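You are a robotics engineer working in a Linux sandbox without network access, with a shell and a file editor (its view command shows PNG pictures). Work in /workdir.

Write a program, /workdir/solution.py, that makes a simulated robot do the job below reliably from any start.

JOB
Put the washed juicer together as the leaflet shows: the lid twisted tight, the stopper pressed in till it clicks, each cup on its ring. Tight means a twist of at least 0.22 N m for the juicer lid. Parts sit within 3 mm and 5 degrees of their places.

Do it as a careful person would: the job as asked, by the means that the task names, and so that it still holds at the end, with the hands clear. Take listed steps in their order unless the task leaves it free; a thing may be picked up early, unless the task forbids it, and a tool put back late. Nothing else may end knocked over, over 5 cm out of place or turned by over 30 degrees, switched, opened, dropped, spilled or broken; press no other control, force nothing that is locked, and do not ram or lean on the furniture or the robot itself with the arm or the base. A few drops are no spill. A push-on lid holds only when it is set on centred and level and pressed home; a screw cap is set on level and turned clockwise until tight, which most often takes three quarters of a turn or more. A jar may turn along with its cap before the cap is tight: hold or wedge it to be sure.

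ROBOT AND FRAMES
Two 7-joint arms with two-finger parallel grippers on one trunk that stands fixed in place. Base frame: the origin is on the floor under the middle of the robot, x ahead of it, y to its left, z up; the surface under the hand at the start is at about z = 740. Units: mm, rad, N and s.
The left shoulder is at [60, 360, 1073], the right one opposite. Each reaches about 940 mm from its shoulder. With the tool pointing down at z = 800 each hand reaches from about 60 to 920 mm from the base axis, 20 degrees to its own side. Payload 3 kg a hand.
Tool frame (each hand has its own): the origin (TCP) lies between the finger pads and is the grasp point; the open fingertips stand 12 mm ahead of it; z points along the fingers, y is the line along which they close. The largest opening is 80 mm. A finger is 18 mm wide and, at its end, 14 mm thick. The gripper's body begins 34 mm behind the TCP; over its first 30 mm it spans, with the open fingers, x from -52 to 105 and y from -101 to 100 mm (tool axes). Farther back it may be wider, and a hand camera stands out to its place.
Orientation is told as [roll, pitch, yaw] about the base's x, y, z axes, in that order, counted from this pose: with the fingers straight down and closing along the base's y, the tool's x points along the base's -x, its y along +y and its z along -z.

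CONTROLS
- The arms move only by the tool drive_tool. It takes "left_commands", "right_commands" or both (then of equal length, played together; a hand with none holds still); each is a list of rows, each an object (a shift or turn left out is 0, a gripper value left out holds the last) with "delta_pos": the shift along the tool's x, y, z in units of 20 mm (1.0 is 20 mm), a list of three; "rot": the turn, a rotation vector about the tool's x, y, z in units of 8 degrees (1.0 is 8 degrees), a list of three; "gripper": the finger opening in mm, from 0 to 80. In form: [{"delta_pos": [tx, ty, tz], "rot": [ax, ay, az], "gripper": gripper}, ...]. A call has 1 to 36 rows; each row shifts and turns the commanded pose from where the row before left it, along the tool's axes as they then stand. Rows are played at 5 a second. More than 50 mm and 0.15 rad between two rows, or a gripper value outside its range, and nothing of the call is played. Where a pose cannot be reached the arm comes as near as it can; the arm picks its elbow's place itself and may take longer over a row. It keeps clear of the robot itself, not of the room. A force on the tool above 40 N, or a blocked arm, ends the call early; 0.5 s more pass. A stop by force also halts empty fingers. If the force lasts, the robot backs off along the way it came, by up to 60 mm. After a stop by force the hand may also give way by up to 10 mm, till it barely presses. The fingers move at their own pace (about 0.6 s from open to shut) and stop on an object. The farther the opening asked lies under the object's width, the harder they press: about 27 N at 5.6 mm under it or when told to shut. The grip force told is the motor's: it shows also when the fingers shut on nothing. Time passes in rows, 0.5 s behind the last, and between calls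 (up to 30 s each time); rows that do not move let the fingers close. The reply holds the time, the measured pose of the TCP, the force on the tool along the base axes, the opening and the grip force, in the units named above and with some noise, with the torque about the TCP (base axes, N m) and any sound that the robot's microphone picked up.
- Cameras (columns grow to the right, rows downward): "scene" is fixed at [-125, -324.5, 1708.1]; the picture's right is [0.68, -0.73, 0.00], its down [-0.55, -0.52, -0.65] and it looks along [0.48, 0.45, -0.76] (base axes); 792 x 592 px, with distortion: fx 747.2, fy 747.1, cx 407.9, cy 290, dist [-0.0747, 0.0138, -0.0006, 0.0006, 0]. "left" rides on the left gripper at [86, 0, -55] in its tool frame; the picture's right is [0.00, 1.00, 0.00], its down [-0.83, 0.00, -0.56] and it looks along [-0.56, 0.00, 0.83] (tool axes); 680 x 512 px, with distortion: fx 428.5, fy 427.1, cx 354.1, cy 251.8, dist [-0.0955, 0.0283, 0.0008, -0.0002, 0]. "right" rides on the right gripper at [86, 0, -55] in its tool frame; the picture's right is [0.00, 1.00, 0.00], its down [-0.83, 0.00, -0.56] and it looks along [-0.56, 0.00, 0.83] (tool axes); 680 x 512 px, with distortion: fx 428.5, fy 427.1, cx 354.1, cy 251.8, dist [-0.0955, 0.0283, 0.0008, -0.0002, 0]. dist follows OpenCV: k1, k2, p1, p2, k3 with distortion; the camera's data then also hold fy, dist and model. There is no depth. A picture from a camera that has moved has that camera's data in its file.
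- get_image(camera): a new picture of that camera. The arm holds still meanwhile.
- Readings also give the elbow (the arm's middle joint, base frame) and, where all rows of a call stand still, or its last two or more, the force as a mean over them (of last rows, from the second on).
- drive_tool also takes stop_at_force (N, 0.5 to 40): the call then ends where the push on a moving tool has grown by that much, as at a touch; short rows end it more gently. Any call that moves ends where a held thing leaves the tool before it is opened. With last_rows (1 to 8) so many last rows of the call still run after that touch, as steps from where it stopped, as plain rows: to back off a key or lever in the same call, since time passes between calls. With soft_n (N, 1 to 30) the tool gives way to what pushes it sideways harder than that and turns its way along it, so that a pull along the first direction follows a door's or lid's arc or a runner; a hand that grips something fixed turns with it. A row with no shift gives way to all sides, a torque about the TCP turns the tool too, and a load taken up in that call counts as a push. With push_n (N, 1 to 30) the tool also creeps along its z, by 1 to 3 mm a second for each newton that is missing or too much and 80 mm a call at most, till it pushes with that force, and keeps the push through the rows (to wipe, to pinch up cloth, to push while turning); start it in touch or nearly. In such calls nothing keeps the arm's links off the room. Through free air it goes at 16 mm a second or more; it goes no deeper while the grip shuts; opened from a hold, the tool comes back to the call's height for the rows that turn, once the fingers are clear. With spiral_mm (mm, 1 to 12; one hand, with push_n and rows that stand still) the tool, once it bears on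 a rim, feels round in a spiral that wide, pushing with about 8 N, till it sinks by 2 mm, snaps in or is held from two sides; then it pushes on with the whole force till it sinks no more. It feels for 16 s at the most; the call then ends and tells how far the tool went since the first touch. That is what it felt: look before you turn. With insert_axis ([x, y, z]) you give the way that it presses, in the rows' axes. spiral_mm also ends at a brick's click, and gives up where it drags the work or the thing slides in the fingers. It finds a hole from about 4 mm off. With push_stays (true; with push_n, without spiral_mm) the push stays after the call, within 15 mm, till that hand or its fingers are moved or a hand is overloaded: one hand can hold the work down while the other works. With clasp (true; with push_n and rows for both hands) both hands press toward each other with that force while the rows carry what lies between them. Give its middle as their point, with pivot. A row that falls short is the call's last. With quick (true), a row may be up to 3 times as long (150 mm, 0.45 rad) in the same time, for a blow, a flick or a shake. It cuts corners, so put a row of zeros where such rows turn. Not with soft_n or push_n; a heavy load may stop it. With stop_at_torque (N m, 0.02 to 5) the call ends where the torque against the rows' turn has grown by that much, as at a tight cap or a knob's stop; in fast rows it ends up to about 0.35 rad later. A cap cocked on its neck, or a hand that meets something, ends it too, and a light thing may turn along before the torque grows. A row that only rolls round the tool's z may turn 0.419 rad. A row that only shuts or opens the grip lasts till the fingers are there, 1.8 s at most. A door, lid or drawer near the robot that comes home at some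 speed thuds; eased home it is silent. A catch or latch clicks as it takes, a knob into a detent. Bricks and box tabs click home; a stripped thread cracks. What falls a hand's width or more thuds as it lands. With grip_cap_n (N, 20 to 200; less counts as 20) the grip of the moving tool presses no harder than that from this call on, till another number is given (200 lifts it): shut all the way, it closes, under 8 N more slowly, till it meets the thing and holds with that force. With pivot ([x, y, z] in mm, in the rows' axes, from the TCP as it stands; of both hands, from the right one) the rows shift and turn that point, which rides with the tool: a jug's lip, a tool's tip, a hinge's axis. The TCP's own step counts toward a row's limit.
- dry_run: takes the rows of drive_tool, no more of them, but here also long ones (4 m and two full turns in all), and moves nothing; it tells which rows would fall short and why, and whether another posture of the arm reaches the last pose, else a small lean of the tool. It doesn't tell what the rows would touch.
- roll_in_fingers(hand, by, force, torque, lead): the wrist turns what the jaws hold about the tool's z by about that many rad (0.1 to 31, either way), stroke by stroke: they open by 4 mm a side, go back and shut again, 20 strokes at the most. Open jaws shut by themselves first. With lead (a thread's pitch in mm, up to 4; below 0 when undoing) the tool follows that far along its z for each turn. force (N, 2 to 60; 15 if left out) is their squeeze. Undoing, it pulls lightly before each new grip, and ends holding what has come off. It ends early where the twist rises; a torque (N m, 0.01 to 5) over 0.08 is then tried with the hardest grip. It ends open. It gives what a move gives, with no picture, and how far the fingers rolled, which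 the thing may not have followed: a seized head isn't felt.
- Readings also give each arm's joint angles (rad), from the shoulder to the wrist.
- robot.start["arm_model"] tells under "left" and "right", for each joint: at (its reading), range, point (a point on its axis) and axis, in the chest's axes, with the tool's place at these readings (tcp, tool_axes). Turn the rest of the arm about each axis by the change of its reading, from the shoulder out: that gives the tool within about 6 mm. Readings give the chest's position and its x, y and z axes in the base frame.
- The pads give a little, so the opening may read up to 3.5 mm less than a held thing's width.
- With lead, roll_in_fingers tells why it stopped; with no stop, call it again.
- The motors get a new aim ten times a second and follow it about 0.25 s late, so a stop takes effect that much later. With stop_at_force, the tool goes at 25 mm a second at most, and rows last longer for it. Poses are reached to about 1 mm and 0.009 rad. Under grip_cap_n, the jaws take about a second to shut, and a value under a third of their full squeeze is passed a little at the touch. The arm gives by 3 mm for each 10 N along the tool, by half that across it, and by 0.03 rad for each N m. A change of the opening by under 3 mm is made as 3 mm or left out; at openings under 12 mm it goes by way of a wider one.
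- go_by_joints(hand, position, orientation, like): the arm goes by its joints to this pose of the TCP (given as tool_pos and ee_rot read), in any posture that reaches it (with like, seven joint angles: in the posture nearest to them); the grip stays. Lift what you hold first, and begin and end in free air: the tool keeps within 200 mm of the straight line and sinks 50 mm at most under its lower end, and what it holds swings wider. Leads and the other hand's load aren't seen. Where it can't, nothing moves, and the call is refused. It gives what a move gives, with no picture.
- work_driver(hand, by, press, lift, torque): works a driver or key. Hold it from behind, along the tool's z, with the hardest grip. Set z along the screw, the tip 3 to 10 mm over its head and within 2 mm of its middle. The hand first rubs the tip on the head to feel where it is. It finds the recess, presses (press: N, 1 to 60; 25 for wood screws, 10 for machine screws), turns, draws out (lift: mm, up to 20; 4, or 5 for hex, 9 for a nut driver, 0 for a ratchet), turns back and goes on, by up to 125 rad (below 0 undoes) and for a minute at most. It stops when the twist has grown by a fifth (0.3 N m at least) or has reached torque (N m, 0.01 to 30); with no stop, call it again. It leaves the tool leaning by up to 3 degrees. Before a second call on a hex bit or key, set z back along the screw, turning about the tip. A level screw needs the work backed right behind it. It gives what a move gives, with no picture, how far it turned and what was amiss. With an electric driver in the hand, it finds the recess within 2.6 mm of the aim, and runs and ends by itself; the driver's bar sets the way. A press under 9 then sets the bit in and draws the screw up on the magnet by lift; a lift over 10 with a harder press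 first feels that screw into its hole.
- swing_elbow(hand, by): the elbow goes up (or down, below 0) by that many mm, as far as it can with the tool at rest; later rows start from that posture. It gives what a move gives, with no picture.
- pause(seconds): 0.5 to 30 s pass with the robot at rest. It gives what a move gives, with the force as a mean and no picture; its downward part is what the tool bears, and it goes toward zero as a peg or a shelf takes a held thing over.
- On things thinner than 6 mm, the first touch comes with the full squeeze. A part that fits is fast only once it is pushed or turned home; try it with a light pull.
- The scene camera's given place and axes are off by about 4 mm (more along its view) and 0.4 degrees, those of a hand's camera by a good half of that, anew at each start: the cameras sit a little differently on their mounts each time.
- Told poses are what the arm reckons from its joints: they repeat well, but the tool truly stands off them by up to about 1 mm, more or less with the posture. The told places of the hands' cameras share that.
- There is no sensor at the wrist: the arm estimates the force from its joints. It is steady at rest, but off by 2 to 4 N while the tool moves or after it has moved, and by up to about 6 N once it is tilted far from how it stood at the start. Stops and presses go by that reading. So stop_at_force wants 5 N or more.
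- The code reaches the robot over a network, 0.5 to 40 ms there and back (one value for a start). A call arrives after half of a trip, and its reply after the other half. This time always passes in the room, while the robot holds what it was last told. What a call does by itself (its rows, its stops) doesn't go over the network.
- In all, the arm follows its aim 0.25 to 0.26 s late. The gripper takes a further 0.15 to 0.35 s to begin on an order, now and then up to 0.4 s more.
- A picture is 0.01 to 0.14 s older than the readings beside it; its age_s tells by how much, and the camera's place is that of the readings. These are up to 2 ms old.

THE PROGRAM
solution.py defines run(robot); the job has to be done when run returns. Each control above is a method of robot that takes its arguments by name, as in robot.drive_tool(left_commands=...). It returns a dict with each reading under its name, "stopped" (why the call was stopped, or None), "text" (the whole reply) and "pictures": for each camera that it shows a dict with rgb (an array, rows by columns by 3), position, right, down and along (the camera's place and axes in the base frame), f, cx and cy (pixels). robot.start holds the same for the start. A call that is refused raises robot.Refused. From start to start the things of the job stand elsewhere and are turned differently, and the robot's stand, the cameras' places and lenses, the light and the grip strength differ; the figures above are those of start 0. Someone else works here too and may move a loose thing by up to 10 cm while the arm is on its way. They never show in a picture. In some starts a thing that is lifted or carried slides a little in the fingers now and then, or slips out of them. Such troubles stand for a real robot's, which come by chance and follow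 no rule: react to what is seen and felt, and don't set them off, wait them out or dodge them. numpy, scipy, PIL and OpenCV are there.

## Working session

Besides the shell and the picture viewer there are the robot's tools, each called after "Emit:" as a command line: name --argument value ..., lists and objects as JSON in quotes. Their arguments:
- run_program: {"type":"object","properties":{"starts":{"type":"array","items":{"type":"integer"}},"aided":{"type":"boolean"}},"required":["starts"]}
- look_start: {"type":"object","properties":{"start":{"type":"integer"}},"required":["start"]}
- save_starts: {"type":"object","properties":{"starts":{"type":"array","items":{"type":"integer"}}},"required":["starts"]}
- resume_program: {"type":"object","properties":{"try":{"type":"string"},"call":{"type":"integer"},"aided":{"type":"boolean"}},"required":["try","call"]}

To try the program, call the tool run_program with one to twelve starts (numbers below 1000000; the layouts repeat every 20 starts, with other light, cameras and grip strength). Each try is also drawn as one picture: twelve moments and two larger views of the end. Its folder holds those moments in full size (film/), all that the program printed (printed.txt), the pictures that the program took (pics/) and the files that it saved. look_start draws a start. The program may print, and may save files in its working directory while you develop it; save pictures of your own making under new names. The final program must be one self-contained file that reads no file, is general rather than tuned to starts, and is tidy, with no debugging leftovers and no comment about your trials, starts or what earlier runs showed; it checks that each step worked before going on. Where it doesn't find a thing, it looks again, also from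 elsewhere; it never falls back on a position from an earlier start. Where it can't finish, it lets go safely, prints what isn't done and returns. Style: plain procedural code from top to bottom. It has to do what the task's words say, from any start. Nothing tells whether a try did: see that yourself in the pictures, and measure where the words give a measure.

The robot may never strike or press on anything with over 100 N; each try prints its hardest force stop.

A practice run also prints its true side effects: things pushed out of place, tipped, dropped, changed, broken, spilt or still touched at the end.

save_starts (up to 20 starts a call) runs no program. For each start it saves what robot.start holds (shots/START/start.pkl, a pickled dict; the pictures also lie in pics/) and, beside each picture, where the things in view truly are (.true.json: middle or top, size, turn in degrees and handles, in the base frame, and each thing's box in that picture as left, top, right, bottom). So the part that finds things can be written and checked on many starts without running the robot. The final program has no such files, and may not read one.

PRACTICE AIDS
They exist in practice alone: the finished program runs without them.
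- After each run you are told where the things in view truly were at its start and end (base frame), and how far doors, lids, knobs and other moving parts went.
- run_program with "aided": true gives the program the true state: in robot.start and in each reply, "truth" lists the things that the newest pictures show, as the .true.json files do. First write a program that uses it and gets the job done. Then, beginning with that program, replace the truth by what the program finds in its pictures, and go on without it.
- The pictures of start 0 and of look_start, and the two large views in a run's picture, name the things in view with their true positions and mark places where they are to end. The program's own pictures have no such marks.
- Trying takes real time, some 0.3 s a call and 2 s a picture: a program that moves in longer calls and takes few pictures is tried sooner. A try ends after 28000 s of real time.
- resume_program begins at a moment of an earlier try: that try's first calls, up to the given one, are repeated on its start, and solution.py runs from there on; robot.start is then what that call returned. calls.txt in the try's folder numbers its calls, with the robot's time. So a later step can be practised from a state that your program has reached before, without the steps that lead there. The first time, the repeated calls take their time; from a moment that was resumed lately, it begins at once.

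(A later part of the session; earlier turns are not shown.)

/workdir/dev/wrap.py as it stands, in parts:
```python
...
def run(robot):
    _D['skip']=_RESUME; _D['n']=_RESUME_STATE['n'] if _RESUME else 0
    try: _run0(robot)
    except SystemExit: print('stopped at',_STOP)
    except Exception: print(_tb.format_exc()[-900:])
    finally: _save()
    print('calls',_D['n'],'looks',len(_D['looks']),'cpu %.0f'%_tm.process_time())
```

```bash
cd /workdir; cat src/f_*.py src/g_*.py
```

```text
# ---------------------------------------------------------------- choosing hands and grips

def grip(*waists, pitch=0, play=13.0, shut=0.0):
    """How a part is held. A waist is (z, width, back, out): the fingers shut at the height z, where the
    part is so wide, on its axis or on a wall that is so far out, and the TCP stays back from that spot.
    The first waist and the pitch serve to seat the part, the others to pick it up when it has fallen.
    The fingers are told to shut to the opening given, and let go by opening by the play."""
    return dict(waists=waists, pitch=pitch, play=play, shut=shut)


GRIPS = {
    'bowl': grip((40, 3, 0, 48.25)),
    'seal': grip((8, 33.5, 10, 0), play=5.5, shut=32.5),
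    'cage': grip((51.5, 4, 9, 43.4), (3.5, 4, 9, 43.4)),
    'strainer': grip((59.5, 3, 9, 37.8), (3, 49, 8, 0)),
    'auger': grip((66, 22, 6, 0), (68, 22, 7, 0), (39, 55, 0, 0)),
    'lid': grip((81, 49, 0, 0), play=18.0),
    'gate': grip((26.3, 27, 9, 0), (21, 27, 5, 0), (21, 10, 7, 0), (10, 27, 5, 0), pitch=-15),
    'stopper': grip((16.8, 22, 8.5, 0), (18.5, 22, 8.5, 0), (2.5, 11.6, 9, 0), pitch=-15, play=16.0),
    'hopper': grip((41.5, 3, 9, 42.9), (6, 58, 8, 0)),
    'pusher': grip((76, 28, 6, 0), (24, 38, 0, 0)),
    'pulp cup': grip((63, 59, 0, 0), (15, 55, 0, 0), pitch=55, play=17.0),
    'juice cup': grip((63, 59, 0, 0), (15, 55, 0, 0), pitch=55, play=17.0),
}
WIDER = 21.0
NOT_STANDING = 700.0

# In the order of the leaflet: the part on which it sits, its x and z there, the height over its seat
# at which it is clear of everything, and the one at which it is about to enter a narrow fit.
SEATS = {
    'bowl': ('motor', 0, 95, 60, 14),
    'seal': ('motor', 0, 95.3, 65, 36),
    'cage': ('bowl', 0, 4, 75, 52),
    'strainer': ('bowl', 0, 4, 85, 22),
    'auger': ('motor', 0, 108, 85, 30),
    'lid': ('bowl', 0, 40, 75, 17),
    'gate': ('bowl', 82.5, 13, 50, 22),
    'stopper': ('bowl', -90, 18, 45, 16),
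    'hopper': ('lid', 0, 83, 45, 17),
    'pusher': ('lid', 0, 52.5, 100, 50),
    'pulp cup': ('motor', 100, 6.3, 30, 4),
    'juice cup': ('motor', -100, 6.3, 30, 4),
}


def seat(name):
    base, x, z = SEATS[name][:3]
    return (where[base] if base in state['built'] else seat(base)) @ frame([x, 0, z])


def foot_of(name, place):
    return carry(place, SHAPES[name]['skin'])[:, 2].min()


def raised(name, place):
    """Whether a part at a place is on the juicer."""
    return foot_of(name, place) > TABLE + (4 if 'cup' in name else 9)


def scene_at(name):
    """The other things as they will stand when it is the turn of this part."""
    earlier = list(SEATS)[:list(SEATS).index(name)]
    return [(other, seat(other) if other in earlier and other not in state['built'] else place) for other, place in scene(name)]


def way_for(purpose, name, pose):
    """The poses by which a hand comes to 'take' a part, to 'leave' it on the table or to 'seat' it.
    Cups slide in from the side, under the outlets."""
    if purpose == 'take':
        return [moved(pose, -75 * tool_axes(pose)[:, 2]), pose]
    high, low = [moved(pose, lift * UP) for lift in (SEATS[name][3:] if purpose == 'seat' else (45, 12))]
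    if purpose == 'seat' and 'cup' in name:
        return [moved(high, 55 * heading(pose[5])), moved(low, 55 * heading(pose[5])), low, pose]
    return [high, low, pose]


def rate(purpose, hand, name, poses, opening, things, least=1.5):
    """A cost for each pose: for strain, for lack of room, and for reaching across."""
    ways = np.array([[moved(way[0], 40 * UP), *way] for way in [way_for(purpose, name, pose) for pose in poses]])
    ways = np.concatenate([ways, (ways[:, 1:] + ways[:, :-1]) / 2], 1)
    room, beyond = clearance(hand, ways.reshape(-1, 6), min(opening, 80), things, PARKED[OTHER[hand]])
    room, beyond = room.reshape(*ways.shape[:2], -1).min(1), beyond.reshape(ways.shape[:2]).max(1)
    weights = [0.3, 1] + [0.2 if other == name else 1 for other, _ in things]
    costs = strain(hand, ways).max(1) + np.maximum(16 - room, 0) ** 2 @ weights + 4 * beyond + 0.3 * beyond ** 2
    costs += 4 * wrap(poses[:, 5]) ** 2 + 0.002 * np.maximum(-SIDE[hand] * poses[:, 1], 0) ** 2
    costs += 1500 * ~smooth(hand, np.linspace(ways[:, 1], moved(ways[:, 1], 160 * UP) * [1, 1, 1, 0, 0, 1], 12, axis=1))
    return np.where(room.min(1) > least, costs, np.inf)


def lowest(tools, opening):
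    """How far down the hand reaches from each of its places."""
    parts = hand_balls(opening)
    return (tools[:, 2, :3] @ parts[:, :3].T - parts[:, 3]).min(1) + tools[:, 2, 3]


def holds(name, place, waist, spare):
    """The ways to hold a part by a waist with the hand above it, as rows of (pitch, side, turn), and the
    tool's places in the part's own frame. Spare holds serve only to move a part on the table."""
    (z, width, back, out), tilt = waist, tilt_of(place)
    pitches = [GRIPS[name]['pitch']] if not spare else range(-170, 171, 5) if tilt > FALLEN else range(-40, 31, 10)
    turns = range(0, 360, 180 if name == 'gate' and not spare else 15)
    ways = np.array([(pitch, side, turn) for pitch in pitches for side in ((1, -1) if out else [0]) for turn in turns])
    level = wrap(np.arctan2(place[2, 1], place[2, 0]), 15 * DEG) * (FALLEN < tilt < np.pi - FALLEN)
    tools = np.tile(np.eye(4), (len(ways), 1, 1))
    tools[:, :3, :3] = Rotation.from_euler('yz', ways[:, ::2] * DEG + [0, level]).as_matrix() @ TOOL_DOWN
    tools[:, :3, 3] = z * UP + out * ways[:, 1:2] * tools[:, :3, 1] - back * tools[:, :3, 2]
    _, slope, lean = (place @ tools)[:, 2, :3].T
    fitting = (-lean > np.cos(62 * DEG)) & (abs(slope) < np.sin((17 if spare else 25) * DEG))
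    ways, tools, lean = ways[fitting], tools[fitting], lean[fitting]
    if tilt > FALLEN:
        too_low = max(foot_of(name, place), TABLE) + 2 - lowest(place @ tools, width + WIDER)
        tools[:, :3, 3] += (np.maximum(too_low, 0) / lean)[:, None] * tools[:, :3, 2]
    return ways, tools


def spare_costs(ways, tools, width):
    """Costs of spare holds: it is best if the part can be set down standing without the hand meeting the table."""
    room, pitch = lowest(tools, width), abs(ways[:, 0])
    standing = 0.3 * np.maximum(16 - room, 0) ** 2 + 8 * np.maximum(pitch - 55, 0)
    return np.where((room > 1.5) & (pitch <= 80), standing, NOT_STANDING + 6 * pitch)


def pad_costs(name, tools, width):
    """Costs of holds on a fallen part: the pads must shut on the waist alone, and cover enough of it."""
    parts = hand_balls(width + 2)
    pads = np.array([(x, max(width / 2 - 1.5, 0), z) for x in range(-8, 9, 2) for z in range(-9, 12, 2)])
    covered = (gap(name, np.array([carry(tool, pads) for tool in tools])) < 0).sum(1)
    free = (gap(name, np.array([carry(tool, parts[:, :3]) for tool in tools])) - parts[:, 3]).min(1) > -1.5
    return np.where(free & (covered > 5), 600 / (covered + 1), np.inf)


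def options(purpose, name, place, things, spare=False, limit=np.inf):
    """The cost and the best pose for each way to hold a part at a place, by (hand, waist, pitch, side, turn).
    Holds that cost more than the limit in themselves are left out."""
    period, x, fallen, found = SHAPES[name]['period'], SEATS[name][1], tilt_of(place) > FALLEN, {}
    for waist in GRIPS[name]['waists'][:None if spare and fallen else 1]:
        ways, tools = holds(name, place, waist, spare)
        own = 200 * wrap(ways[:, 2] * DEG, np.pi / 2) ** 2 * (name == 'gate')
        if spare and len(ways):
            own += spare_costs(ways, tools, waist[1]) + (pad_costs(name, tools, waist[1]) if fallen else 0)
        ways, tools, own = ways[own < limit], tools[own < limit], own[own < limit]
        for hand in HANDS if len(ways) else ():
            poses = pose_from(hand, place @ tools)
            opening = waist[1] + (WIDER if purpose == 'take' else GRIPS[name]['play'])
            costs = own + rate(purpose, hand, name, poses, opening, things + [(name, place)], -1 if raised(name, place) else 1.5)
            if spare:
                costs += 100 * poses[:, 4] ** 2 + 1500 * poses[:, 3] ** 2
            if purpose == 'seat':
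                best_yaw = yaw_of(place) + ((0 if x * GRIPS[name]['pitch'] > 0 else np.pi) if x else np.pi / 2)
                costs += 60 * wrap(poses[:, 5] - best_yaw, 2 * np.pi if x else np.pi) ** 2
            for (pitch, side, turn), cost, pose in zip(ways.tolist(), costs, poses):
                key = (hand, waist, pitch, side, turn % round(period / DEG) if period else 0)
                cost += 150 * state['failed'].count((name, key))
                if cost < found.get(key, (np.inf,))[0]:
                    found[key] = (cost, pose)
    return found


def cheapest(takes, seats=None):
    """The cheapest hold to take a part that, if seats are given, also serves to seat it; or None."""
    costs = {key: takes[key][0] + (seats[key][0] if seats else 0) for key in takes if seats is None or key in seats}
    return min(costs, key=costs.get) if costs else None


def spare_take(name, place, things, limit=np.inf):
    """The cost, hold and pose of the easiest way to take a part from among the things."""
    takes = options('take', name, place, things, True, limit)
    key = cheapest(takes)
    return (takes[key][0], key, takes[key][1]) if key else (np.inf, None, None)


def free_spots(name):
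    """Places on the table, among the places where the things were found, the roomiest first."""
    hull, chosen = state['table'], []
    (x0, y0), (x1, y1) = hull.min(0), hull.max(0)
    spots = np.array([(x, y, TABLE) for x in np.arange(x0, x1, 20) for y in np.arange(y0, y1, 20)
                      if cv2.pointPolygonTest(hull, (float(x), float(y)), False) > 0])
    room = [gap(other, local(place, spots + 3 * UP)) for other, place in scene(name)]
    room = np.min(room + [np.linalg.norm(spots - spot, axis=1) - 20 for spot in state['blocked']], 0) - SHAPES[name]['radius']
    for k in np.argsort(0.03 * np.linalg.norm(spots[:, :2] - [480, 0], axis=1) - np.minimum(room, 70)):
        if room[k] > 20 and all(np.linalg.norm(spots[k] - spot) > 50 for spot in chosen):
            chosen.append(spots[k])
    return chosen[:40]


def plans_to_leave(hand, stance, rest):
    """Plans to let the load of a hand go in a stance, from which it comes to rest on the table, each as
    (cost, place, pose). From there it has to be able to go on: to its seat, or to be stood up."""
    name, inside = held[hand]
    standing, plans = tilt_of(rest) < FALLEN, []
    later = scene_at(name) if standing else scene()
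    seats = options('seat', name, seat(name), later) if standing else None
    for spot in free_spots(name):
        turned = np.array([upright(spot, yaw) for yaw in np.arange(0, 360, 15) * DEG])
        poses = pose_from(hand, turned @ stance @ np.linalg.inv(inside))
        costs = rate('leave', hand, name, poses, reading(hand, 'grip_width') + GRIPS[name]['play'], scene(), 0.5)
        for k in np.argsort(costs)[:np.isfinite(costs).sum():24 if standing and not SHAPES[name]['period'] else 3]:
            if standing:
                takes = options('take', name, turned[k], later)
                key = cheapest(takes, seats)
                then = takes[key][0] + seats[key][0] if key else np.inf
            else:
                then = min(spare_take(name, turned[k] @ rest, later, NOT_STANDING)[0], 2 * NOT_STANDING)
            plans += [(costs[k] + then, turned[k] @ stance, poses[k])] if then < np.inf else []
        if sum(plan[0] < NOT_STANDING for plan in plans) > 9 or len(plans) > 100:
            break
    return plans


def plan_to_leave(hand):
    """A place on the table for the load of a hand, and the pose to leave it there: standing if that can
    be done, else lying, or tipped so far that it will come to lie."""
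    name, inside = held[hand]
    pitch = np.arctan2(inside[0, 2], -inside[2, 2])
    plans = plans_to_leave(hand, np.eye(4), np.eye(4)) if abs(pitch) < 83 * DEG else []
    for tilt in {max(map(abs, rest)) for rest in SHAPES[name]['rests']} | {180} if not plans else ():
        ideal = pitch - np.sign(pitch) * tilt * DEG
        for lean in {np.clip(ideal, -limit, limit) for limit in (35 * DEG, 55 * DEG)}:
            if abs(lean - ideal) < 40 * DEG * (tilt < 180) + 1e-6:
                turns = [tool_axes([0, 0, 0, 0, angle, 0]) @ inside[:3, :3] for angle in (lean, ideal)]
                plans += plans_to_leave(hand, *[laid_down(name, turn) for turn in turns])
    if not plans:
        raise Trouble('no room on the table for the ' + name)
    return min(plans, key=lambda plan: plan[0])[1:]


def plan_to_shove(name):
    """The hand, and the poses at the two ends of a push that brings a part out into the open."""
    skin, foot, plans = carry(where[name], SHAPES[name]['skin']), max(foot_of(name, where[name]), TABLE), []
    middle = carry(where[name], SHAPES[name]['middle'])
    turns = np.array([[0, 0, 0, 0, pitch, yaw] for pitch in (-35, -15, 0, 25, 55) for yaw in range(0, 360, 30)]) * DEG
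    tools = np.array([tool_frame(turn) for turn in turns])
    for way in map(heading, np.arange(0, 360, 20) * DEG):
        room = [min(gap(other, local(place, skin + far * way + 2 * UP)).min() for other, place in scene(name)) for far in (15, 40, 65)]
        if min(room) < 0 or cv2.pointPolygonTest(state['table'], (middle + 65 * way)[:2].tolist(), False) < 0:
            continue
        turns[:, :2] = (middle - (((middle - skin) @ way).max() + 22) * way - 12 * tools[:, :3, 2])[:, :2]
        turns[:, 2] = foot + 2.5 - lowest(tools, 8)
        for hand in HANDS:
            first, last = unwound(hand, turns), unwound(hand, moved(turns, 75 * way))
            costs = rate('take', hand, name, first, 8, scene()) + rate('take', hand, name, last, 8, scene(name)) - 4 * min(room[-1], 60)
            costs[abs(first - last)[:, 5] > 1] = np.inf
            plans.append((costs.min(), hand, first[costs.argmin()], last[costs.argmin()]))
    cost, *plan = min(plans, key=lambda plan: plan[0], default=[np.inf])
    if cost == np.inf:
        raise Trouble('no hand can get at the ' + name)
    return plan


# ---------------------------------------------------------------- looking round

# Where the left hand looks from, as x, y, pitch and yaw in degrees; the right hand mirrors it.
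STATIONS = [(560, 330, 0, 70), (640, 340, 0, 0), (640, 340, 22, 0), (450, 340, 28, 0),
            (450, 120, 28, 0), (640, 120, 22, 0), (640, 120, 0, 0), (560, 260, 0, -90)]
LOOK_HEIGHT = 1085
LOW, HIGH = np.array([230, -480]), np.array([1000, 740])
SURE, SEEN = 0.42, 0.25


def look_from(hand, pose):
    park(OTHER[hand])
    set_grip(hand, 80)
    travel(hand, pose)
    return look(hand)


def sweep():
    """Pictures of the whole table."""
    views = []
    for hand in HANDS:
        poses = np.array([[x, SIDE[hand] * y, LOOK_HEIGHT, 0, pitch * DEG, SIDE[hand] * yaw * DEG] for x, y, pitch, yaw in STATIONS])
        room = clearance(hand, poses, 80, scene(), PARKED[OTHER[hand]])[0].min(1)
        views += [look_from(hand, pose) for pose in poses[room > 20]]
    return views


def views_of(point, heights, number=3):
    """Pictures of a point from several sides, each from the least of the heights over it that is safe."""
    stations = {hand: [] for hand in HANDS}
    for hand in HANDS:
        for yaw in np.arange(-135, 136, 45) * DEG:
            poses = unwound(hand, [[*point + high * UP - ahead * (high + 40) * heading(yaw), 0, pitch * DEG, yaw]
                                   for pitch, ahead in ((-10, 0.6), (0, 0.4), (22, 0.08)) for high in heights])
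            room, beyond = clearance(hand, poses, 80, scene(), PARKED[OTHER[hand]])
            costs = strain(hand, poses) + 0.3 * (poses[:, 2] - point[2]) + 10 * yaw ** 2 - 0.05 * SIDE[hand] * point[1]
            costs = np.where((room.min(1) > 25) & (beyond == 0), np.minimum(costs, 900), 999)
            stations[hand].append((costs.min(), yaw, poses[costs.argmin()]))
        stations[hand] = sorted(stations[hand], key=lambda station: station[0])[:number]
    hand = min(HANDS, key=lambda hand: sum(station[0] for station in stations[hand]))
    return [look_from(hand, pose) for cost, _, pose in sorted(stations[hand], key=lambda station: station[1]) if cost < 900]


def better(*findings):
    """The best of some findings, each a (quality, place)."""
    return max(findings, key=lambda finding: finding[0])


def best_fit(views, name, place, spreads, pivot=None):
    """Fits a thing within each spread in turn; a later, wider one has to fit clearly better.
    Gives how well the views bear the thing out, and its place."""
    best = (-1.0, place)
    for spread in spreads:
        result = fit(views, [(name, place)], surroundings(name), spread, pivot)
        if merit(result) > best[0] + 0.1:
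            best = (merit(result), result['motion'] @ place)
    return best


def surroundings(*without):
    """All things but the named ones, with those in the hands."""
    loads = [(name, tool_frame(pose_of(hand)) @ inside) for hand, (name, inside) in held.items() if name not in without]
    return scene(*without) + loads


def on_seat(name, ideal, views):
    """Looks for a part on its seat, where it may be cocked."""
    turn = 2.0 * bool(SHAPES[name]['period'])
    spreads = [freedom([1.2, 1.2, 0.7], [0.5, 0.5, turn]), freedom([4, 4, 5], [5, 5, 2 * turn])]
    return best_fit(views, name, ideal, spreads, carry(ideal, SHAPES[name]['middle']))


def anyhow(views, name, low, high):
    """Looks for a part that stands or lies on the table between two corners."""
    return better(search(views, name, low, high), search_fallen(views, name, odd_spots(views, name, low, high)))


def right_way_up(views, place):
    """The gate differs from itself upside down only by the taper at its foot, which shows as a double edge."""
    turned = place @ shifted(np.array([0, 0, 0, 0, np.pi, 0]), SHAPES['gate']['middle'])
    findings = [best_fit(views, 'gate', way, [leeway('gate', way, 1.5, 2)], carry(way, SHAPES['gate']['middle'])) for way in (place, turned)]
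    return max(findings, key=lambda finding: finding[0] - 0.02 * finding[1][2, 2])


def find(name):
    """Looks for a lost part: on its seat if it was lost there, on the table close by, then all over."""
    near, goal, views, best = state['lost'][name], seat(name), [], (0.0, None)
    if near[2] > TABLE + 4 and np.linalg.norm((near - goal[:3, 3])[:2]) < 80:
        seen = views_of(goal[:3, 3], (130, 180, 230))
        best = better(best, on_seat(name, goal, seen), on_seat(name, frame(12 * UP) @ goal, seen))
    if best[0] < SURE:
        views = views_of(np.append(near[:2], TABLE), (200, 270, 345))
        best = better(best, anyhow(views, name, near[:2] - 170, near[:2] + 170))
    if best[0] < (SURE if best[0] == 0 or tilt_of(best[1]) < FALLEN else 0.33):
        best = better(best, anyhow(views + sweep(), name, LOW, HIGH))
    if best[0] > 0 and not raised(name, best[1]) and (tilt_of(best[1]) > FALLEN or best[0] < SURE or name == 'gate'):
        where[name] = best[1]
        spot = np.append(carry(best[1], SHAPES[name]['middle'])[:2], TABLE)
        views = views_of(spot, SHAPES[name]['reach'] + np.array([60, 90, 120, 170, 230]))
        del where[name]
        best = better(search(views, name, spot[:2] - 25, spot[:2] + 25), search_fallen(views, name, [spot]))
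        best = right_way_up(views, best[1]) if name == 'gate' and best[0] > SEEN else best
    if best[0] < SEEN:
        raise Trouble('the %s is not to be seen' % name)
    where[name] = best[1]
    del state['lost'][name]


def lose(name):
    state['lost'][name] = carry(where.pop(name), SHAPES[name]['middle'] * [1, 1, 0])


def note_area():
    """Notes how far the things reach to the left, to the right and to the back: so far there is no wall."""
    skin = np.vstack([carry(place, SHAPES[name]['skin']) for name, place in scene()])
    state['area'] = (max(skin[:, 1].max() + 25, 470), min(skin[:, 1].min() - 25, -470), skin[:, 0].max() + 25)
    state['table'] = cv2.convexHull(np.array([place[:2, 3] for _, place in scene()], np.float32))[:, 0]


def survey():
    """Finds all things, and from them the true places of the cameras and the room there is to work in."""
    views, doubtful = sweep(), []
    for name in list(SHAPES)[:-1]:
        quality, place = search(views, name, LOW, HIGH, 3.0 if name in ('motor', 'leaflet') else 1.5)
        if name == 'motor':
            if quality < SEEN:
                raise Trouble('the motor is not to be seen')
            ways_round = [place, place @ upright([0, 0, 0], np.pi)]
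            results = [fit(views, [(name, place)], [], on_table(name)) for place in ways_round]
            k = np.argmax([merit(result) for result in results])
            where[name] = results[k]['motion'] @ ways_round[k]
            calibrate(views, [name])
        elif quality > SEEN or name in SEATS:
            where[name] = place
        if name in SEATS and quality < SURE:
            doubtful.append(name)
    for _ in range(2):
        calibrate(views, [name for name in where if name != 'leaflet' and name not in doubtful])
    for name in doubtful:
        lose(name)
    note_area()
    for name in doubtful:
        find(name)
    note_area()


def see_load(hand, view):
    """Measures how a part sits in the fingers."""
    name, inside = held[hand]
    turn, axes = bool(SHAPES[name]['period']), upright([0, 0, 0], pose_of(hand)[5])[:3, :3]
    along = 2.5 if GRIPS[name]['waists'][0][3] and not turn else 1.2
    spreads = [freedom([along, 0.8, 0.8], [0.7, 0.7, 3 * turn], axes), freedom([4, 1.5, 5], [4, 8, 8 * turn], axes)]
    quality, place = best_fit([view], name, view['tool'] @ inside, spreads, view['tool'][:3, 3])
    if quality > SEEN:
        held[hand] = (name, np.linalg.inv(view['tool']) @ place)


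def see_seat(name, view):
    """Measures where the seat of a part is."""
    base = SEATS[name][0]
    old, turn = where[base], 2.0 if base == 'bowl' else 0.2 if base == 'motor' else 0
    quality, place = best_fit([view], base, old, [freedom([1, 1, 0.5], [0, 0, turn]), freedom([4, 4, 0.5], [0, 0, 2 * turn])])
    if quality > SEEN:
        where[base] = upright([*place[:2, 3], old[2, 3]], yaw_of(place))
    return seat(name)
```

```bash
cd /workdir; cat src/h_*.py; for r in runs/027_*; do echo $r $(ls $r | tr '\n' ' ') $(ls $r/pics 2>/dev/null | wc -l) $(wc -l < $r/log.txt); done; cat runs/027_start54/log.txt | cut -c1-200 | tail; tail -5 runs/027_start54/calls.txt
```

```text
# ---------------------------------------------------------------- taking and putting

def settle(hand, pose):
    """Makes a short move to a pose, and a second one if the arm has stuck short of it."""
    for _ in range(2):
        if np.linalg.norm((pose - pose_of(hand))[:3]) > 0.35 or abs(pose - pose_of(hand))[3:].max() > 0.008:
            move(hand, pose, step=15)
    check_hold(hand)


def centre_on(hand, name, pose, close=False):
    """Looks at a part that is to be taken, and moves the pose for that with it. From close by, the
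    fingers may hide too much of it."""
    old = where[name]
    spreads = [leeway(name, old, 2.0, 2.0), leeway(name, old, 5.0, 8.0)]
    quality, place = best_fit([look(hand)], name, old, spreads, carry(old, SHAPES[name]['middle']))
    if close and quality < 0.33 and tilt_of(old) > FALLEN:
        return pose
    if quality < SEEN or np.linalg.norm(carry(place - old, SHAPES[name]['middle'])) > 10:
        lose(name)
        raise Trouble('the %s is not where it was' % name)
    if tilt_of(old) < 2 * DEG:
        place[2, 3] = old[2, 3]
    where[name] = place
    return pose_from(hand, place @ np.linalg.inv(old) @ tool_frame(pose))


def reach_for(name, hand, pose, width):
    """Brings the open fingers round a part; gives the pose in which they are to shut."""
    park(OTHER[hand])
    set_grip(hand, min(width + WIDER, 80))
    travel(hand, way_for('take', name, pose)[0])
    pose = centre_on(hand, name, pose)
    move(hand, moved(pose, -45 * tool_axes(pose)[:, 2]), step=15, stop_at_force=10)
    if feel(hand, pose) > 4.5:
        raise Trouble('something is in the way to the ' + name)
    return centre_on(hand, name, pose, close=True)


def take(name, key, pose):
    """Takes a part by a hold, and lifts it clear."""
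    (hand, (_, width, _, on_wall)), hold = key[:2], GRIPS[name]
    state['failed'].append((name, key))
    pose = reach_for(name, hand, pose, width)
    settle(hand, pose)
    act('drive_tool', **{hand + '_commands': [{'gripper': width + 6}, {'gripper': hold['shut']}, {}]})
    found = reading(hand, 'grip_width')
    if not on_wall and not hold['shut'] and all(abs(found + 1 - waist[1]) > max(2.8, 0.09 * waist[1]) for waist in hold['waists']):
        set_grip(hand, min(width + WIDER, 80))
        lose(name)
        raise Trouble('the %s is not as wide as it should be' % name)
    place = where.pop(name)
    if name == 'gate' and tilt_of(place) < FALLEN:
        place = place @ upright([0, 0, 0], wrap(pose[5] + (found < 16) * np.pi / 2 - yaw_of(place), np.pi))
    held[hand] = (name, np.linalg.inv(tool_frame(pose_of(hand))) @ place)
    check_hold(hand)
    state['failed'].pop()
    move(hand, *way_for('seat', name, pose)[-2::-1] if raised(name, place) else [moved(pose, 30 * UP)], step=12)
    check_hold(hand)


def aim(hand, place, pose):
    """The pose, near the given one, in which the hand holds its load upright at a place."""
    name, inside = held[hand]
    yaw, period = yaw_of(tool_frame(pose) @ inside), SHAPES[name]['period']
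    yaw += wrap(yaw_of(place) - yaw, period) if period else 0
    return pose_from(hand, upright(place[:3, 3], yaw) @ np.linalg.inv(inside))


def back_off(hand, way):
    """Goes back along a way."""
    offset = (pose_of(hand) - way[-1]) * [1, 1, 0, 1, 1, 1]
    move(hand, *[pose + offset for pose in way[-3::-1]], step=15, stop_at_force=12)


def let_go(hand, way):
    """Opens the fingers and backs off along the way by which the load came."""
    name, inside = held.pop(hand)
    where[name] = tool_frame(pose_of(hand)) @ inside
    set_grip(hand, min(reading(hand, 'grip_width') + GRIPS[name]['play'], 80))
    back_off(hand, way)


def set_aside(hand, fallen=False):
    """Puts the load of a hand down on the table. One that had fallen over is looked at from all sides."""
    name = held[hand][0]
    place, pose = plan_to_leave(hand)
    standing = tilt_of(place) < FALLEN
    state['blocked'].append(place[:3, 3])
    travel(hand, way_for('leave', name, pose)[0])
    if standing:
        see_load(hand, look(hand))
        pose = aim(hand, place, pose)
    way = way_for('leave', name, pose)
    settle(hand, way[0])
    move(hand, way[1], step=15, stop_at_force=10)
    if feel(hand, moved(pose, -8 * UP), step=2.5) > 14:
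        raise Trouble('something is in the way on the table')
    state['blocked'].pop()
    let_go(hand, way)
    if standing and not fallen:
        where[name] = upright([*where[name][:2, 3], TABLE], yaw_of(where[name]))
        centre_on(hand, name, pose)
    else:
        lose(name)
        find(name)


def shove(name):
    hand, first, last = plan_to_shove(name)
    park(OTHER[hand])
    set_grip(hand, 8)
    travel(hand, way_for('take', name, first)[0])
    if feel(hand, first) < 4.5:
        move(hand, last, step=5, stop_at_force=12)
    move(hand, way_for('take', name, pose_of(hand))[0], step=15)
    lose(name)
    find(name)


def move_on_table(name):
    """Moves a part to a better place. If no hand can take it, moves a part that is in the way, or pushes it."""
    _, key, pose = spare_take(name, where[name], scene(name))
    if key:
        fallen = tilt_of(where[name]) > FALLEN
        take(name, key, pose)
        return set_aside(key[0], fallen)
    for other, place in sorted(scene(name, *state['built']), key=lambda thing: np.linalg.norm((thing[1] - where[name])[:2, 3]))[:3]:
        if other in SEATS and spare_take(name, where[name], scene(name, other))[1] and spare_take(other, place, scene(other))[1]:
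            return move_on_table(other)
    shove(name)


def fetch(name):
    """Takes a part so that it can go on its seat, after moving it on the table if it is hard to get at.
    Gives the hand and its pose for the seat."""
    for tries in range(4):
        takes, seats = options('take', name, where[name], scene(name)), options('seat', name, seat(name), scene(name))
        key = cheapest(takes, seats)
        if key and (tries or takes[key][0] < 180 or takes[key][0] < spare_take(name, where[name], scene(name))[0] + 180):
            take(name, key, takes[key][1])
            return key[0], seats[key][1]
        move_on_table(name)
    raise Trouble('no hand can bring the %s to its seat' % name)


def line_up(hand, name, pose):
    """Sees the load and its seat in one picture; gives the pose that brings them together."""
    view = look(hand)
    see_load(hand, view)
    return aim(hand, see_seat(name, view), pose)


def height_of_load(hand):
    name, inside = held[hand]
    return (tool_frame(pose_of(hand)) @ inside)[2, 3] - seat(name)[2, 3]


def turn_in_auger(hand):
    """Turns the auger under a light push till it drops on to the hexagon of the shaft."""
    for _ in range(24):
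        if height_of_load(hand) < 8:
            return
        act('drive_tool', **{hand + '_commands': [{'rot': [0, 0, 1 / 6]}] * 3}, push_n=5)
        check_hold(hand)


def lower(hand, name, way):
    """Lets the load down on to its seat; where it catches, lifts it and tries a little to one side.
    Gives the way by which it went."""
    settle(hand, way[0])
    for step in way[1:-1]:
        if feel(hand, step) > 4.5:
            raise Trouble('something is in the way of the ' + name)
    pose = way[-1]
    for attempt in range(7):
        way = way_for('seat', name, line_up(hand, name, pose))
        aside = 0.9 * heading(pose[5] + attempt * np.pi / 2) * (attempt > 1)
        pose = moved(way[-1], aside)
        settle(hand, moved(way[-2], aside))
        for lift in np.arange(way[-2][2] - pose[2] - 8, 0, -16):
            if feel(hand, moved(pose, lift * UP), step=2.5) > 2:
                break
        else:
            feel(hand, moved(pose, -3 * UP), step=2.5)
        if name == 'auger' and 8 < height_of_load(hand) < 17:
            turn_in_auger(hand)
            pose = np.append(pose[:3], pose_of(hand)[3:])
            feel(hand, moved(pose, -3 * UP), step=2.5)
        if height_of_load(hand) < (6.5 if name == 'lid' else 3):
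            return way_for('seat', name, pose)
        move(hand, moved(pose_of(hand), (way[-2] - pose_of(hand))[2] * UP), step=10)
        check_hold(hand)
    raise Trouble('the %s does not go on to its seat' % name)


def twist(hand, last_yaw):
    """Turns the lid that a hand grips clockwise, at most to a yaw; tells whether it is tight then.
    The torque reading is noisy, so it has to stay well over what is asked."""
    torques = []
    for _ in range(80):
        left = pose_of(hand)[5] - last_yaw
        if left < 6 * DEG:
            return False
        if len(torques) > 9 or not torques:
            rows = [{'rot': [0, 0, 0.42]}] * min(int(left / (3.4 * DEG)), 16)
            torques = [0.0] if act('drive_tool', **{hand + '_commands': rows}, push_n=5, stop_at_torque=0.4)['stopped'] else []
        else:
            act('drive_tool', **{hand + '_commands': [{'rot': [0, 0, 0.1]}, {}, {}]})
            torques.append(reading(hand, 'wrist_torque')[2])
            if torques[-1] > 0.75 or np.mean(torques[-2:]) > 0.6 or sum(torques[-6:]) > 6 * 0.48:
                return True
    return False


def stroke_of(hand):
    """A cost, and the poses at the two ends of the longest turn that a hand can give the lid."""
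    z, width = GRIPS['lid']['waists'][0][:2]
    poses = unwound(hand, [[*where['lid'][:3, 3] + z * UP, 0, 0, yaw] for yaw in np.arange(0, 360, 10) * DEG])
    poses = poses[np.argsort(poses[:, 5])]
    room, beyond = clearance(hand, poses, width + WIDER, scene('lid'), PARKED[OTHER[hand]])
    costs = np.where((room.min(1) > 12) & (beyond == 0), strain(hand, poses), np.inf)
    free = np.nonzero(costs < costs.min() + 5)[0]
    stroke = poses[max(np.split(free, np.nonzero(np.diff(free) > 1)[0] + 1), key=len)]
    if len(stroke) < 3:
        return np.inf, None, None
    return costs.min() + 5 * max(22 - len(stroke), 0), stroke[-1], stroke[0]


def tighten_lid():
    """Screws the lid down, stroke by stroke. The bowl turns along to the side of its notch; once the
    lid is tight, both are turned back to the middle."""
    hand, width = min(HANDS, key=lambda hand: stroke_of(hand)[0]), GRIPS['lid']['waists'][0][1]
    cost, first, last = stroke_of(hand)
    if cost == np.inf:
        raise Trouble('no room to turn the lid')
    pose, tight = reach_for('lid', hand, first, width), False
    for _ in range(8):
        settle(hand, pose)
        set_grip(hand, 0)
        tight = twist(hand, last[5])
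        end = pose_of(hand)
        move(hand, end + [0, 0, 0, 0, 0, (4.5 if tight else 1) * DEG], turn=0.03)
        set_grip(hand, width + WIDER)
        if tight:
            break
        pose[:3] = end[:3]
        move(hand, pose, turn=0.4)
    move(hand, moved(pose_of(hand), 75 * UP), step=15, stop_at_force=12)
    where['lid'][2, 3] = seat('lid')[2, 3]
    if not tight:
        raise Trouble('the lid does not get tight')
    check_seated(hand, 'lid')


def resting(name):
    """Where a part comes to rest on its seat: the lid is higher till it is screwed down."""
    return frame(4 * UP * (name == 'lid' and name not in state['built'])) @ seat(name)


def sits(name):
    """Whether a part is on its seat. The seal only has to be on its shaft, as it is pressed down later."""
    place, ideal, period = where[name], resting(name), SHAPES[name]['period']
    off = np.linalg.norm((place - ideal)[:3, 3] * [1, 1, 0.1 if name == 'seal' else 1])
    turn = wrap(yaw_of(place) - yaw_of(ideal), period) if period else 0
    if off > (2.3 if 'cup' in name else 3) or max(tilt_of(place), abs(turn)) > 5 * DEG:
        return False
    where[name] = upright([*place[:2, 3], ideal[2, 3]], yaw_of(place))
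    return True


def check_seated(hand, name):
    """Looks at a part that has been let go, and notes where it sits."""
    view = look(hand)
    see_seat(name, view)
    quality, where[name] = on_seat(name, resting(name), [view])
    if quality < SEEN:
        lose(name)
    if quality < SEEN or not sits(name):
        raise Trouble('the %s does not sit right' % name)


def touch_top(hand, name, pose):
    """Comes down with the fingertips on to a part that is on its seat; gives how high its top is felt."""
    axes = tool_axes(pose)
    edge = 12 * axes[:, 2] - 9 * np.sign(round(axes[2, 0], 1)) * axes[:, 0]
    pose = np.append(where[name][:3, 3] + SHAPES[name]['height'] * UP - edge, pose[3:])
    travel(hand, moved(pose, 25 * UP))
    settle(hand, moved(pose, 12 * UP))
    feel(hand, moved(pose, -4 * UP), step=2.5)
    return (pose_of(hand) - pose)[2]


def press_seal():
    """Pushes the seal down its shaft, which stands between the fingers."""
    where['seal'] = seat('seal')
    seats = options('seat', 'seal', where['seal'], scene('seal'))
    if not seats:
        raise Trouble('no hand can get at the seal')
    key = min(seats, key=lambda key: seats[key][0] + np.linalg.norm((pose_of(key[0]) - seats[key][1])[:3]))
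    hand = key[0]
    park(OTHER[hand])
    set_grip(hand, 21)
    touch_top(hand, 'seal', seats[key][1])
    nudge(hand, -3)
    high = pose_of(hand)[2] - 12 - where['seal'][2, 3] - SHAPES['seal']['height']
    nudge(hand, 60)
    if high > 3:
        raise Trouble('the seal does not go down')


def press_stopper():
    """Presses the stopper till it snaps in, while the other hand holds the far side of the bowl down."""
    presser = 'left' if where['stopper'][1, 3] > where['gate'][1, 3] else 'right'
    holder = OTHER[presser]
    park(holder)
    for hand, name in ((presser, 'stopper'), (holder, 'gate')):
        inward = (where['bowl'] - where[name])[:2, 3]
        pose = unwound(hand, [*where[name][:3, 3], 0, -15 * DEG, np.arctan2(inward[1], inward[0])])
        set_grip(hand, 0)
        if abs(touch_top(hand, name, pose)) > 4:
            raise Trouble('the top of the %s is not felt where it should be' % name)
    nudge(holder, -1)
    depth = 0
    while not state['snapped'] and depth < 16 and reading(presser, 'ft_force')[2] < 34:
        nudge(presser, -1.5)
        depth += 1.5
    nudge(presser, depth + 25)
    nudge(holder, 25)
    if not state['snapped']:
        raise Trouble('the stopper does not click')


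def put_on(name):
    state['snapped'] = False
    if not sits(name):
        hand, pose = fetch(name)
        travel(hand, way_for('seat', name, pose)[0])
        way = way_for('seat', name, line_up(hand, name, pose))
        try:
            way = lower(hand, name, way)
        except Trouble:
            back_off(hand, way)
            raise
        let_go(hand, way)
        check_seated(hand, name)
    state['built'].append(name)


def make_room(name):
    """Moves a part out from where the juicer, as it grows, would shut it in."""
    then = spare_take(name, where[name], scene_at(name))[0]
    if then > 200 and spare_take(name, where[name], scene(name))[0] < then - 200:
        move_on_table(name)


def empty_hands():
    for hand in HANDS:
        if pose_of(hand)[2] < 1100:
            move(hand, moved(pose_of(hand), 60 * UP), step=15, stop_at_force=12)
            check_hold(hand)
    for hand in list(held):
        set_aside(hand)


def recover():
    """Gets the hands up and empty, and finds what has gone missing."""
    empty_hands()
    for name in list(state['lost']):
        find(name)


def persist(step, *arguments):
    """Does a step, and after a mishap does it again; tells whether it worked."""
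    for attempt in range(8):
        try:
            if attempt:
                recover()
            step(*arguments)
            return True
        except (Trouble, state['robot'].Refused) as trouble:
            print('Trouble:', trouble)
    return False


def run(robot):
    state.update(robot=robot, readings=robot.start, area=(470, -470, 900), built=['motor'], failed=[], blocked=[], lost={}, snapped=False)
    after = {'seal': press_seal, 'lid': tighten_lid, 'stopper': press_stopper}
    steps = [(survey,)] + [(make_room, name) for name in SEATS]
    for name in SEATS:
        steps += [(put_on, name)] + ([(after[name],)] if name in after else [])
    done = all(persist(*step) for step in steps)
    state['lost'].clear()
    if held:
        persist(empty_hands)
    for hand in HANDS:
        persist(park, hand)
    print('The juicer is put together.' if done else 'Not done: ' + ', '.join(name for name in SEATS if name not in state['built']))
runs/027_start41 log.txt pics printed.txt solution.py 38 39
runs/027_start43 log.txt pics printed.txt solution.py 38 39
runs/027_start46 log.txt pics printed.txt solution.py 38 44
runs/027_start47 log.txt pics printed.txt solution.py 38 38
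runs/027_start49 log.txt pics printed.txt solution.py 38 43
runs/027_start50 log.txt pics printed.txt solution.py 38 40
runs/027_start51 log.txt pics printed.txt solution.py 38 39
runs/027_start53 log.txt pics printed.txt solution.py 38 43
runs/027_start54 calls.txt film film.png log.txt pics printed.txt solution.py 38 37
runs/027_start55 log.txt pics printed.txt solution.py 38 38
runs/027_start65 log.txt pics printed.txt solution.py 38 38
runs/027_start72 log.txt pics printed.txt solution.py 38 44
  37   37.0 travel right
  39   39.1      . r 7 [450.0, -340.0, 1084.1] [-0.2, 27.8, -0.2] F [-0.6, -0.8, 0.3] Tz 0.05 w 80.0 0.0 el 3 
  40   39.1 travel right
  42   42.2      . r 8 [449.8, -119.5, 1085.5] [0.1, 28.3, 0.0] F [-1.1, 0.2, -0.3] Tz -0.08 w 80.0 0.1 el 1 
  43   42.2 travel right
  45   44.3      . r 7 [639.6, -120.0, 1085.2] [0.0, 22.0, 0.2] F [-0.7, 0.4, 0.1] Tz -0.1 w 80.0 0.0 el 19 
  46   44.3 travel right
  48   46.1      . r 5 [639.6, -119.9, 1083.8] [0.0, 0.0, 0.0] F [0.3, -1.5, 0.1] Tz 0.3 w 80.0 0.1 el 12 
  49   46.1 travel right
  51   49.8      . r 15 [560.5, -259.8, 1085.7] [0.3, 0.0, 89.9] F [-1.2, 0.2, -1.1] Tz 0.07 w 80.0 0.0 el 5 
48 46.1 s drive_tool
49 46.1 s get_image
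50 46.3 s dry_run
51 49.8 s drive_tool
52 49.8 s get_image
```

```bash
cd /workdir/dev; export OMP_NUM_THREADS=1 OPENBLAS_NUM_THREADS=1; cat t6.py | head -40; dmesg 2>/dev/null | tail -5; python - <<'E'
import subprocess,resource,time
t=time.time()
print(subprocess.run(['python','t6.py','20'],capture_output=True,text=True).stdout[-600:])
print(resource.getrusage(resource.RUSAGE_CHILDREN).ru_maxrss/1024,'MB',time.time()-t)
E
cat wrap.py drill.py build.py
```

```text
from vt import *
LOW,HIGH=np.array([230,-450]),np.array([980,720])
for s in map(int,sys.argv[1:]):
    state.clear(); mount.clear(); where.clear()
    V=[loadview(f[:-4],'left' if f[-6]=='l' else 'right') for f in sorted(glob.glob('/workdir/data/%d/s[lr]?.pkl'%s))[::-1]]
    T=truths(pickle.load(open('/workdir/data/%d/truth.pkl'%s,'rb')))
    t=time.time(); out=[]
    for n in SHAPES:
        if n=='finger': continue
        m,P=search(V,n,LOW,HIGH,3.0 if n in('motor','leaflet') else 1.5); where[n]=P
        if n=='motor':
            calibrate(V,['motor']); 
            ms=[merit(fit(V,[(n,Q)],[],on_table(n))) for Q in (where[n],where[n]@upright([0,0,0],np.pi))]; out.append('flip %.2f %.2f'%tuple(ms))
        e=np.linalg.norm((P-T[n])[:2,3]); ey=wrap(yaw_of(P)-yaw_of(T[n]),SHAPES[n]['period'])/DEG if SHAPES[n]['period'] else 0
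        out.append('%s %.2f%s'%(n[:6],m,' !!%.0f/%.0f'%(e,ey) if e>4 or abs(ey)>4 else ''))
    print(s,' '.join(out),'%.0fs'%(time.time()-t),flush=True)
20 flip 0.65 0.57 motor 0.57 leafle 0.71 block 0.65 hopper 0.82 bowl 0.57 seal 0.69 gate 0.83 stoppe 0.52 auger 0.46 cage 0.73 strain 0.62 lid 0.50 pulp c 0.43 !!5/0 pusher 0.50 juice  0.19 !!383/0 56s

423.26953125 MB 59.53148126602173


# ================= development wrapper
import pickle as _pk, copy as _cp, time as _tm, traceback as _tb
_FULL={'motor':'juicer motor','leaflet':'juicer leaflet','block':'stopper block','hopper':'feed hopper','bowl':'juicer bowl','seal':'shaft seal','gate':'pulp gate','stopper':'spout stopper','auger':'juicer auger','cage':'sweeper cage','strainer':'juice strainer','lid':'juicer lid','pulp cup':'pulp cup','pusher':'food pusher','juice cup':'juice cup'}
_D=dict(T={},n=0,looks=[],log=open('log.txt','w'),snaps={})
def _L(*a): print('%4d %6.1f'%(_D['n'],state['readings'].get('time',0)),*a,file=_D['log'],flush=True)
def _snap(): return _cp.deepcopy(dict(where=where,held=held,mount=mount,state={k:v for k,v in state.items() if k not in('robot','readings')}))
def _act(control,**k):
    _D['n']+=1
    r=_act0(control,**k)
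    for t in r.get('truth') or []: _D['T'][t['name']]=dict(t,n=_D['n'])
    if control=='get_image':
        h=k['camera']; p=r['pictures'][h]
        _D['looks'].append(dict(n=_D['n'],hand=h,pose=pose_of(h),opening=reading(h,'grip_width'),pic={a:b for a,b in p.items() if a!='rgb'},truth=r.get('truth'),other=pose_of(OTHER[h]),**_snap()))
    else:
        ex=' | '.join(l for l in r['text'].split('\n') if not l.startswith(('time','left_','right_','chest','left joints','right joints','truth')))
        for h in HANDS:
            if h+'_commands' in k or k.get('hand')==h:
                p=pose_of(h); _L('     .',h[0],len(k.get(h+'_commands',[])),p[:3].round(1).tolist(),(p[3:]/DEG).round(1).tolist(),'F',r[h+'_ft_force'],'Tz',r[h+'_wrist_torque'][2],'w',r[h+'_grip_width'],r[h+'_finger_force'],'el',round(np.linalg.norm(r[h+'_elbow']-posture(h,p)[2])),ex[:150])
    return r
_act0=act; act=_act
def in_reach(hand,poses):
    _D['n']+=1; rows=[row for row in rows_through(hand, poses, 150, 0.5) if row]; t=state['robot'].dry_run(**{hand+'_commands':rows[:36]})['text']
    if 'fall short' in t: _L('   dry run refused',hand,poses[-1].round(1).tolist(),t[:200].replace('\n',' '))
    return 'fall short' not in t
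def _true(name,place):
    t=_D['T'].get(_FULL.get(name))
    if not t or place is None: return ''
    c=carry(place,np.array([-2.7,-3.3,0] if name=='bowl' else [0,0,0.])+SHAPES[name]['height']/2*UP); per=SHAPES[name]['period']
    return 'ERR %s yaw %.1f truetilt %s age %d'%((c-t['centre']).round(1).tolist(),wrap(yaw_of(place)-t['yaw']*DEG,per)/DEG if per else 0,t['tilt'],_D['n']-t['n'])
_best_fit0=best_fit
def best_fit(view,name,place,spreads,pivot=None):
    r=_best_fit0(view,name,place,spreads,pivot)
    _L('   fit',name,'q %.2f'%r[0],'moved',(r[1]-place)[:3,3].round(1).tolist(),'yaw %.1f'%(wrap(yaw_of(r[1])-yaw_of(place))/DEG),'tilt %.1f'%(tilt_of(r[1])/DEG),_true(name,r[1]))
    return r
_search0=search
def search(views,name,*a):
    r=_search0(views,name,*a); _L('   search',name,'q %.2f'%r[0],None if r[1] is None else r[1][:2,3].round(1).tolist(),_true(name,r[1])); return r
_search_fallen0=search_fallen
def search_fallen(views,name,spots):
    t=_tm.process_time(); r=_search_fallen0(views,name,spots); _L('   fallen',name,'q %.2f'%r[0],None if r[1] is None else 'tilt %.0f'%(tilt_of(r[1])/DEG),_true(name,r[1]),'spots',[s[:2].round().tolist() for s in spots],'cpu %.0f'%(_tm.process_time()-t)); return r
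def _trace(fn):
    f=globals()[fn]
    def g(*a,**k):
        _L(fn,*[x for x in a if isinstance(x,(str,tuple))])
        try: return f(*a,**k)
        except Trouble as e:
            if not hasattr(e,'told'):
                e.told=1; _L('!!!',fn,e); _D.setdefault('msgs',[]).append(str(e))
                if 'to be seen' in str(e) and _D['msgs'].count(str(e))>1: print('Trouble twice:',e); raise SystemExit
            raise
    g.__name__=fn; globals()[fn]=g
for _f in _TRACE: _trace(_f)
_persist0=persist
def _save(): _pk.dump(dict(looks=_D['looks'],snaps=_D['snaps']),open('dbg.pkl','wb'))
def persist(step,*a):
    tag=' '.join([step.__name__,*a])
    if _D.get('skip'):
        if tag!=_D['skip']: return True
        _D['skip']=None; s=_RESUME_STATE; where.update(s['where']); held.update(s['held']); mount.update(s['mount']); state.update(s['state']); state.setdefault('blocked',[])
        if 'left_tool_pos' not in state['readings']: act('pause',seconds=0.5)
    if tag==_STOP: raise SystemExit
    _D['snaps'][tag]=dict(_snap(),n=_D['n']); _L('=====',tag,'cpu %.0f'%_tm.process_time())
    r=_persist0(step,*a); _save(); return r
_run0=run
def run(robot):
    _D['skip']=_RESUME; _D['n']=_RESUME_STATE['n'] if _RESUME else 0
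    try: _run0(robot)
    except SystemExit: print('stopped at',_STOP)
    except Exception: print(_tb.format_exc()[-900:])
    finally: _save()
    print('calls',_D['n'],'looks',len(_D['looks']),'cpu %.0f'%_tm.process_time())

# ================= practice: let parts drop on purpose in the course of the job
_take1=take
def take(name,key,pose):
    _take1(name,key,pose); hand=key[0]
    if 'todo' not in _D:
        x=int(abs(state['robot'].start['right_tool_pos'][0])*10); _D['R']=np.random.default_rng(x+_SEED)
        _D['todo']=[str(n) for n in _D['R'].choice(_DRILL,_COUNT,replace=False)]; print('drops',_D['todo'])
    if name in _D['todo']:
        _D['todo'].remove(name); R=_D['R']; p=pose_of(hand); goal=moved(p,[0,0,R.uniform(50,130)])
        goal[4]+=R.uniform(15,35)*DEG*(-1 if p[4]>0.3 else 1); goal[:2]+=unit(where['motor'][:2,3]-p[:2])*R.uniform(0,30)
        try: travel(hand,goal)
        except Trouble:
            if hand not in held: raise
        act('drive_tool',**{hand+'_commands':[{'gripper':min(reading(hand,'grip_width')+25,80)},{},{},{}]})
        _L('!!! DROPPED',name); check_hold(hand)
"""build.py [final] | [stop=TAG] [resume=RUN:TAG]"""
import sys,glob,pickle
src=''.join(open(f).read() for f in sorted(glob.glob('/workdir/src/[a-z]_*.py')))
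o=dict(a.split('=',1) for a in sys.argv[1:] if '=' in a)
if 'final' not in sys.argv:
    src+="\n_TRACE=[f for f in 'take set_aside move_on_table line_up lower turn_in_auger twist reach_for let_go press_seal check_seated touch_top recover find travel stand_up'.split() if f in globals()]\n_STOP=%r\n"%o.get('stop')
    if 'resume' in o:
        run,tag=o['resume'].split(':'); d=glob.glob('/workdir/runs/%s*'%run)[0]; s=pickle.load(open(d+'/dbg.pkl','rb'))['snaps'][tag]
        src+='import pickle\n_RESUME=%r\n_RESUME_STATE=pickle.loads(%r)\n'%(tag,pickle.dumps(s)); print('resume',d,'call',s['n'])
    else: src+='_RESUME=None\n'
    src+=open('/workdir/dev/wrap.py').read()
    if 'drill' in o: src+='_DRILL=%r\n_SEED=%d\n_COUNT=%d\n'%(o['drill'].split(','),int(o.get('seed',0)),int(o.get('count',1)))+open('/workdir/dev/drill.py').read()
open('/workdir/solution.py','w').write(src.rstrip()+'\n'); compile(src,'s','exec'); print(len(src.split('\n')),'lines')
```

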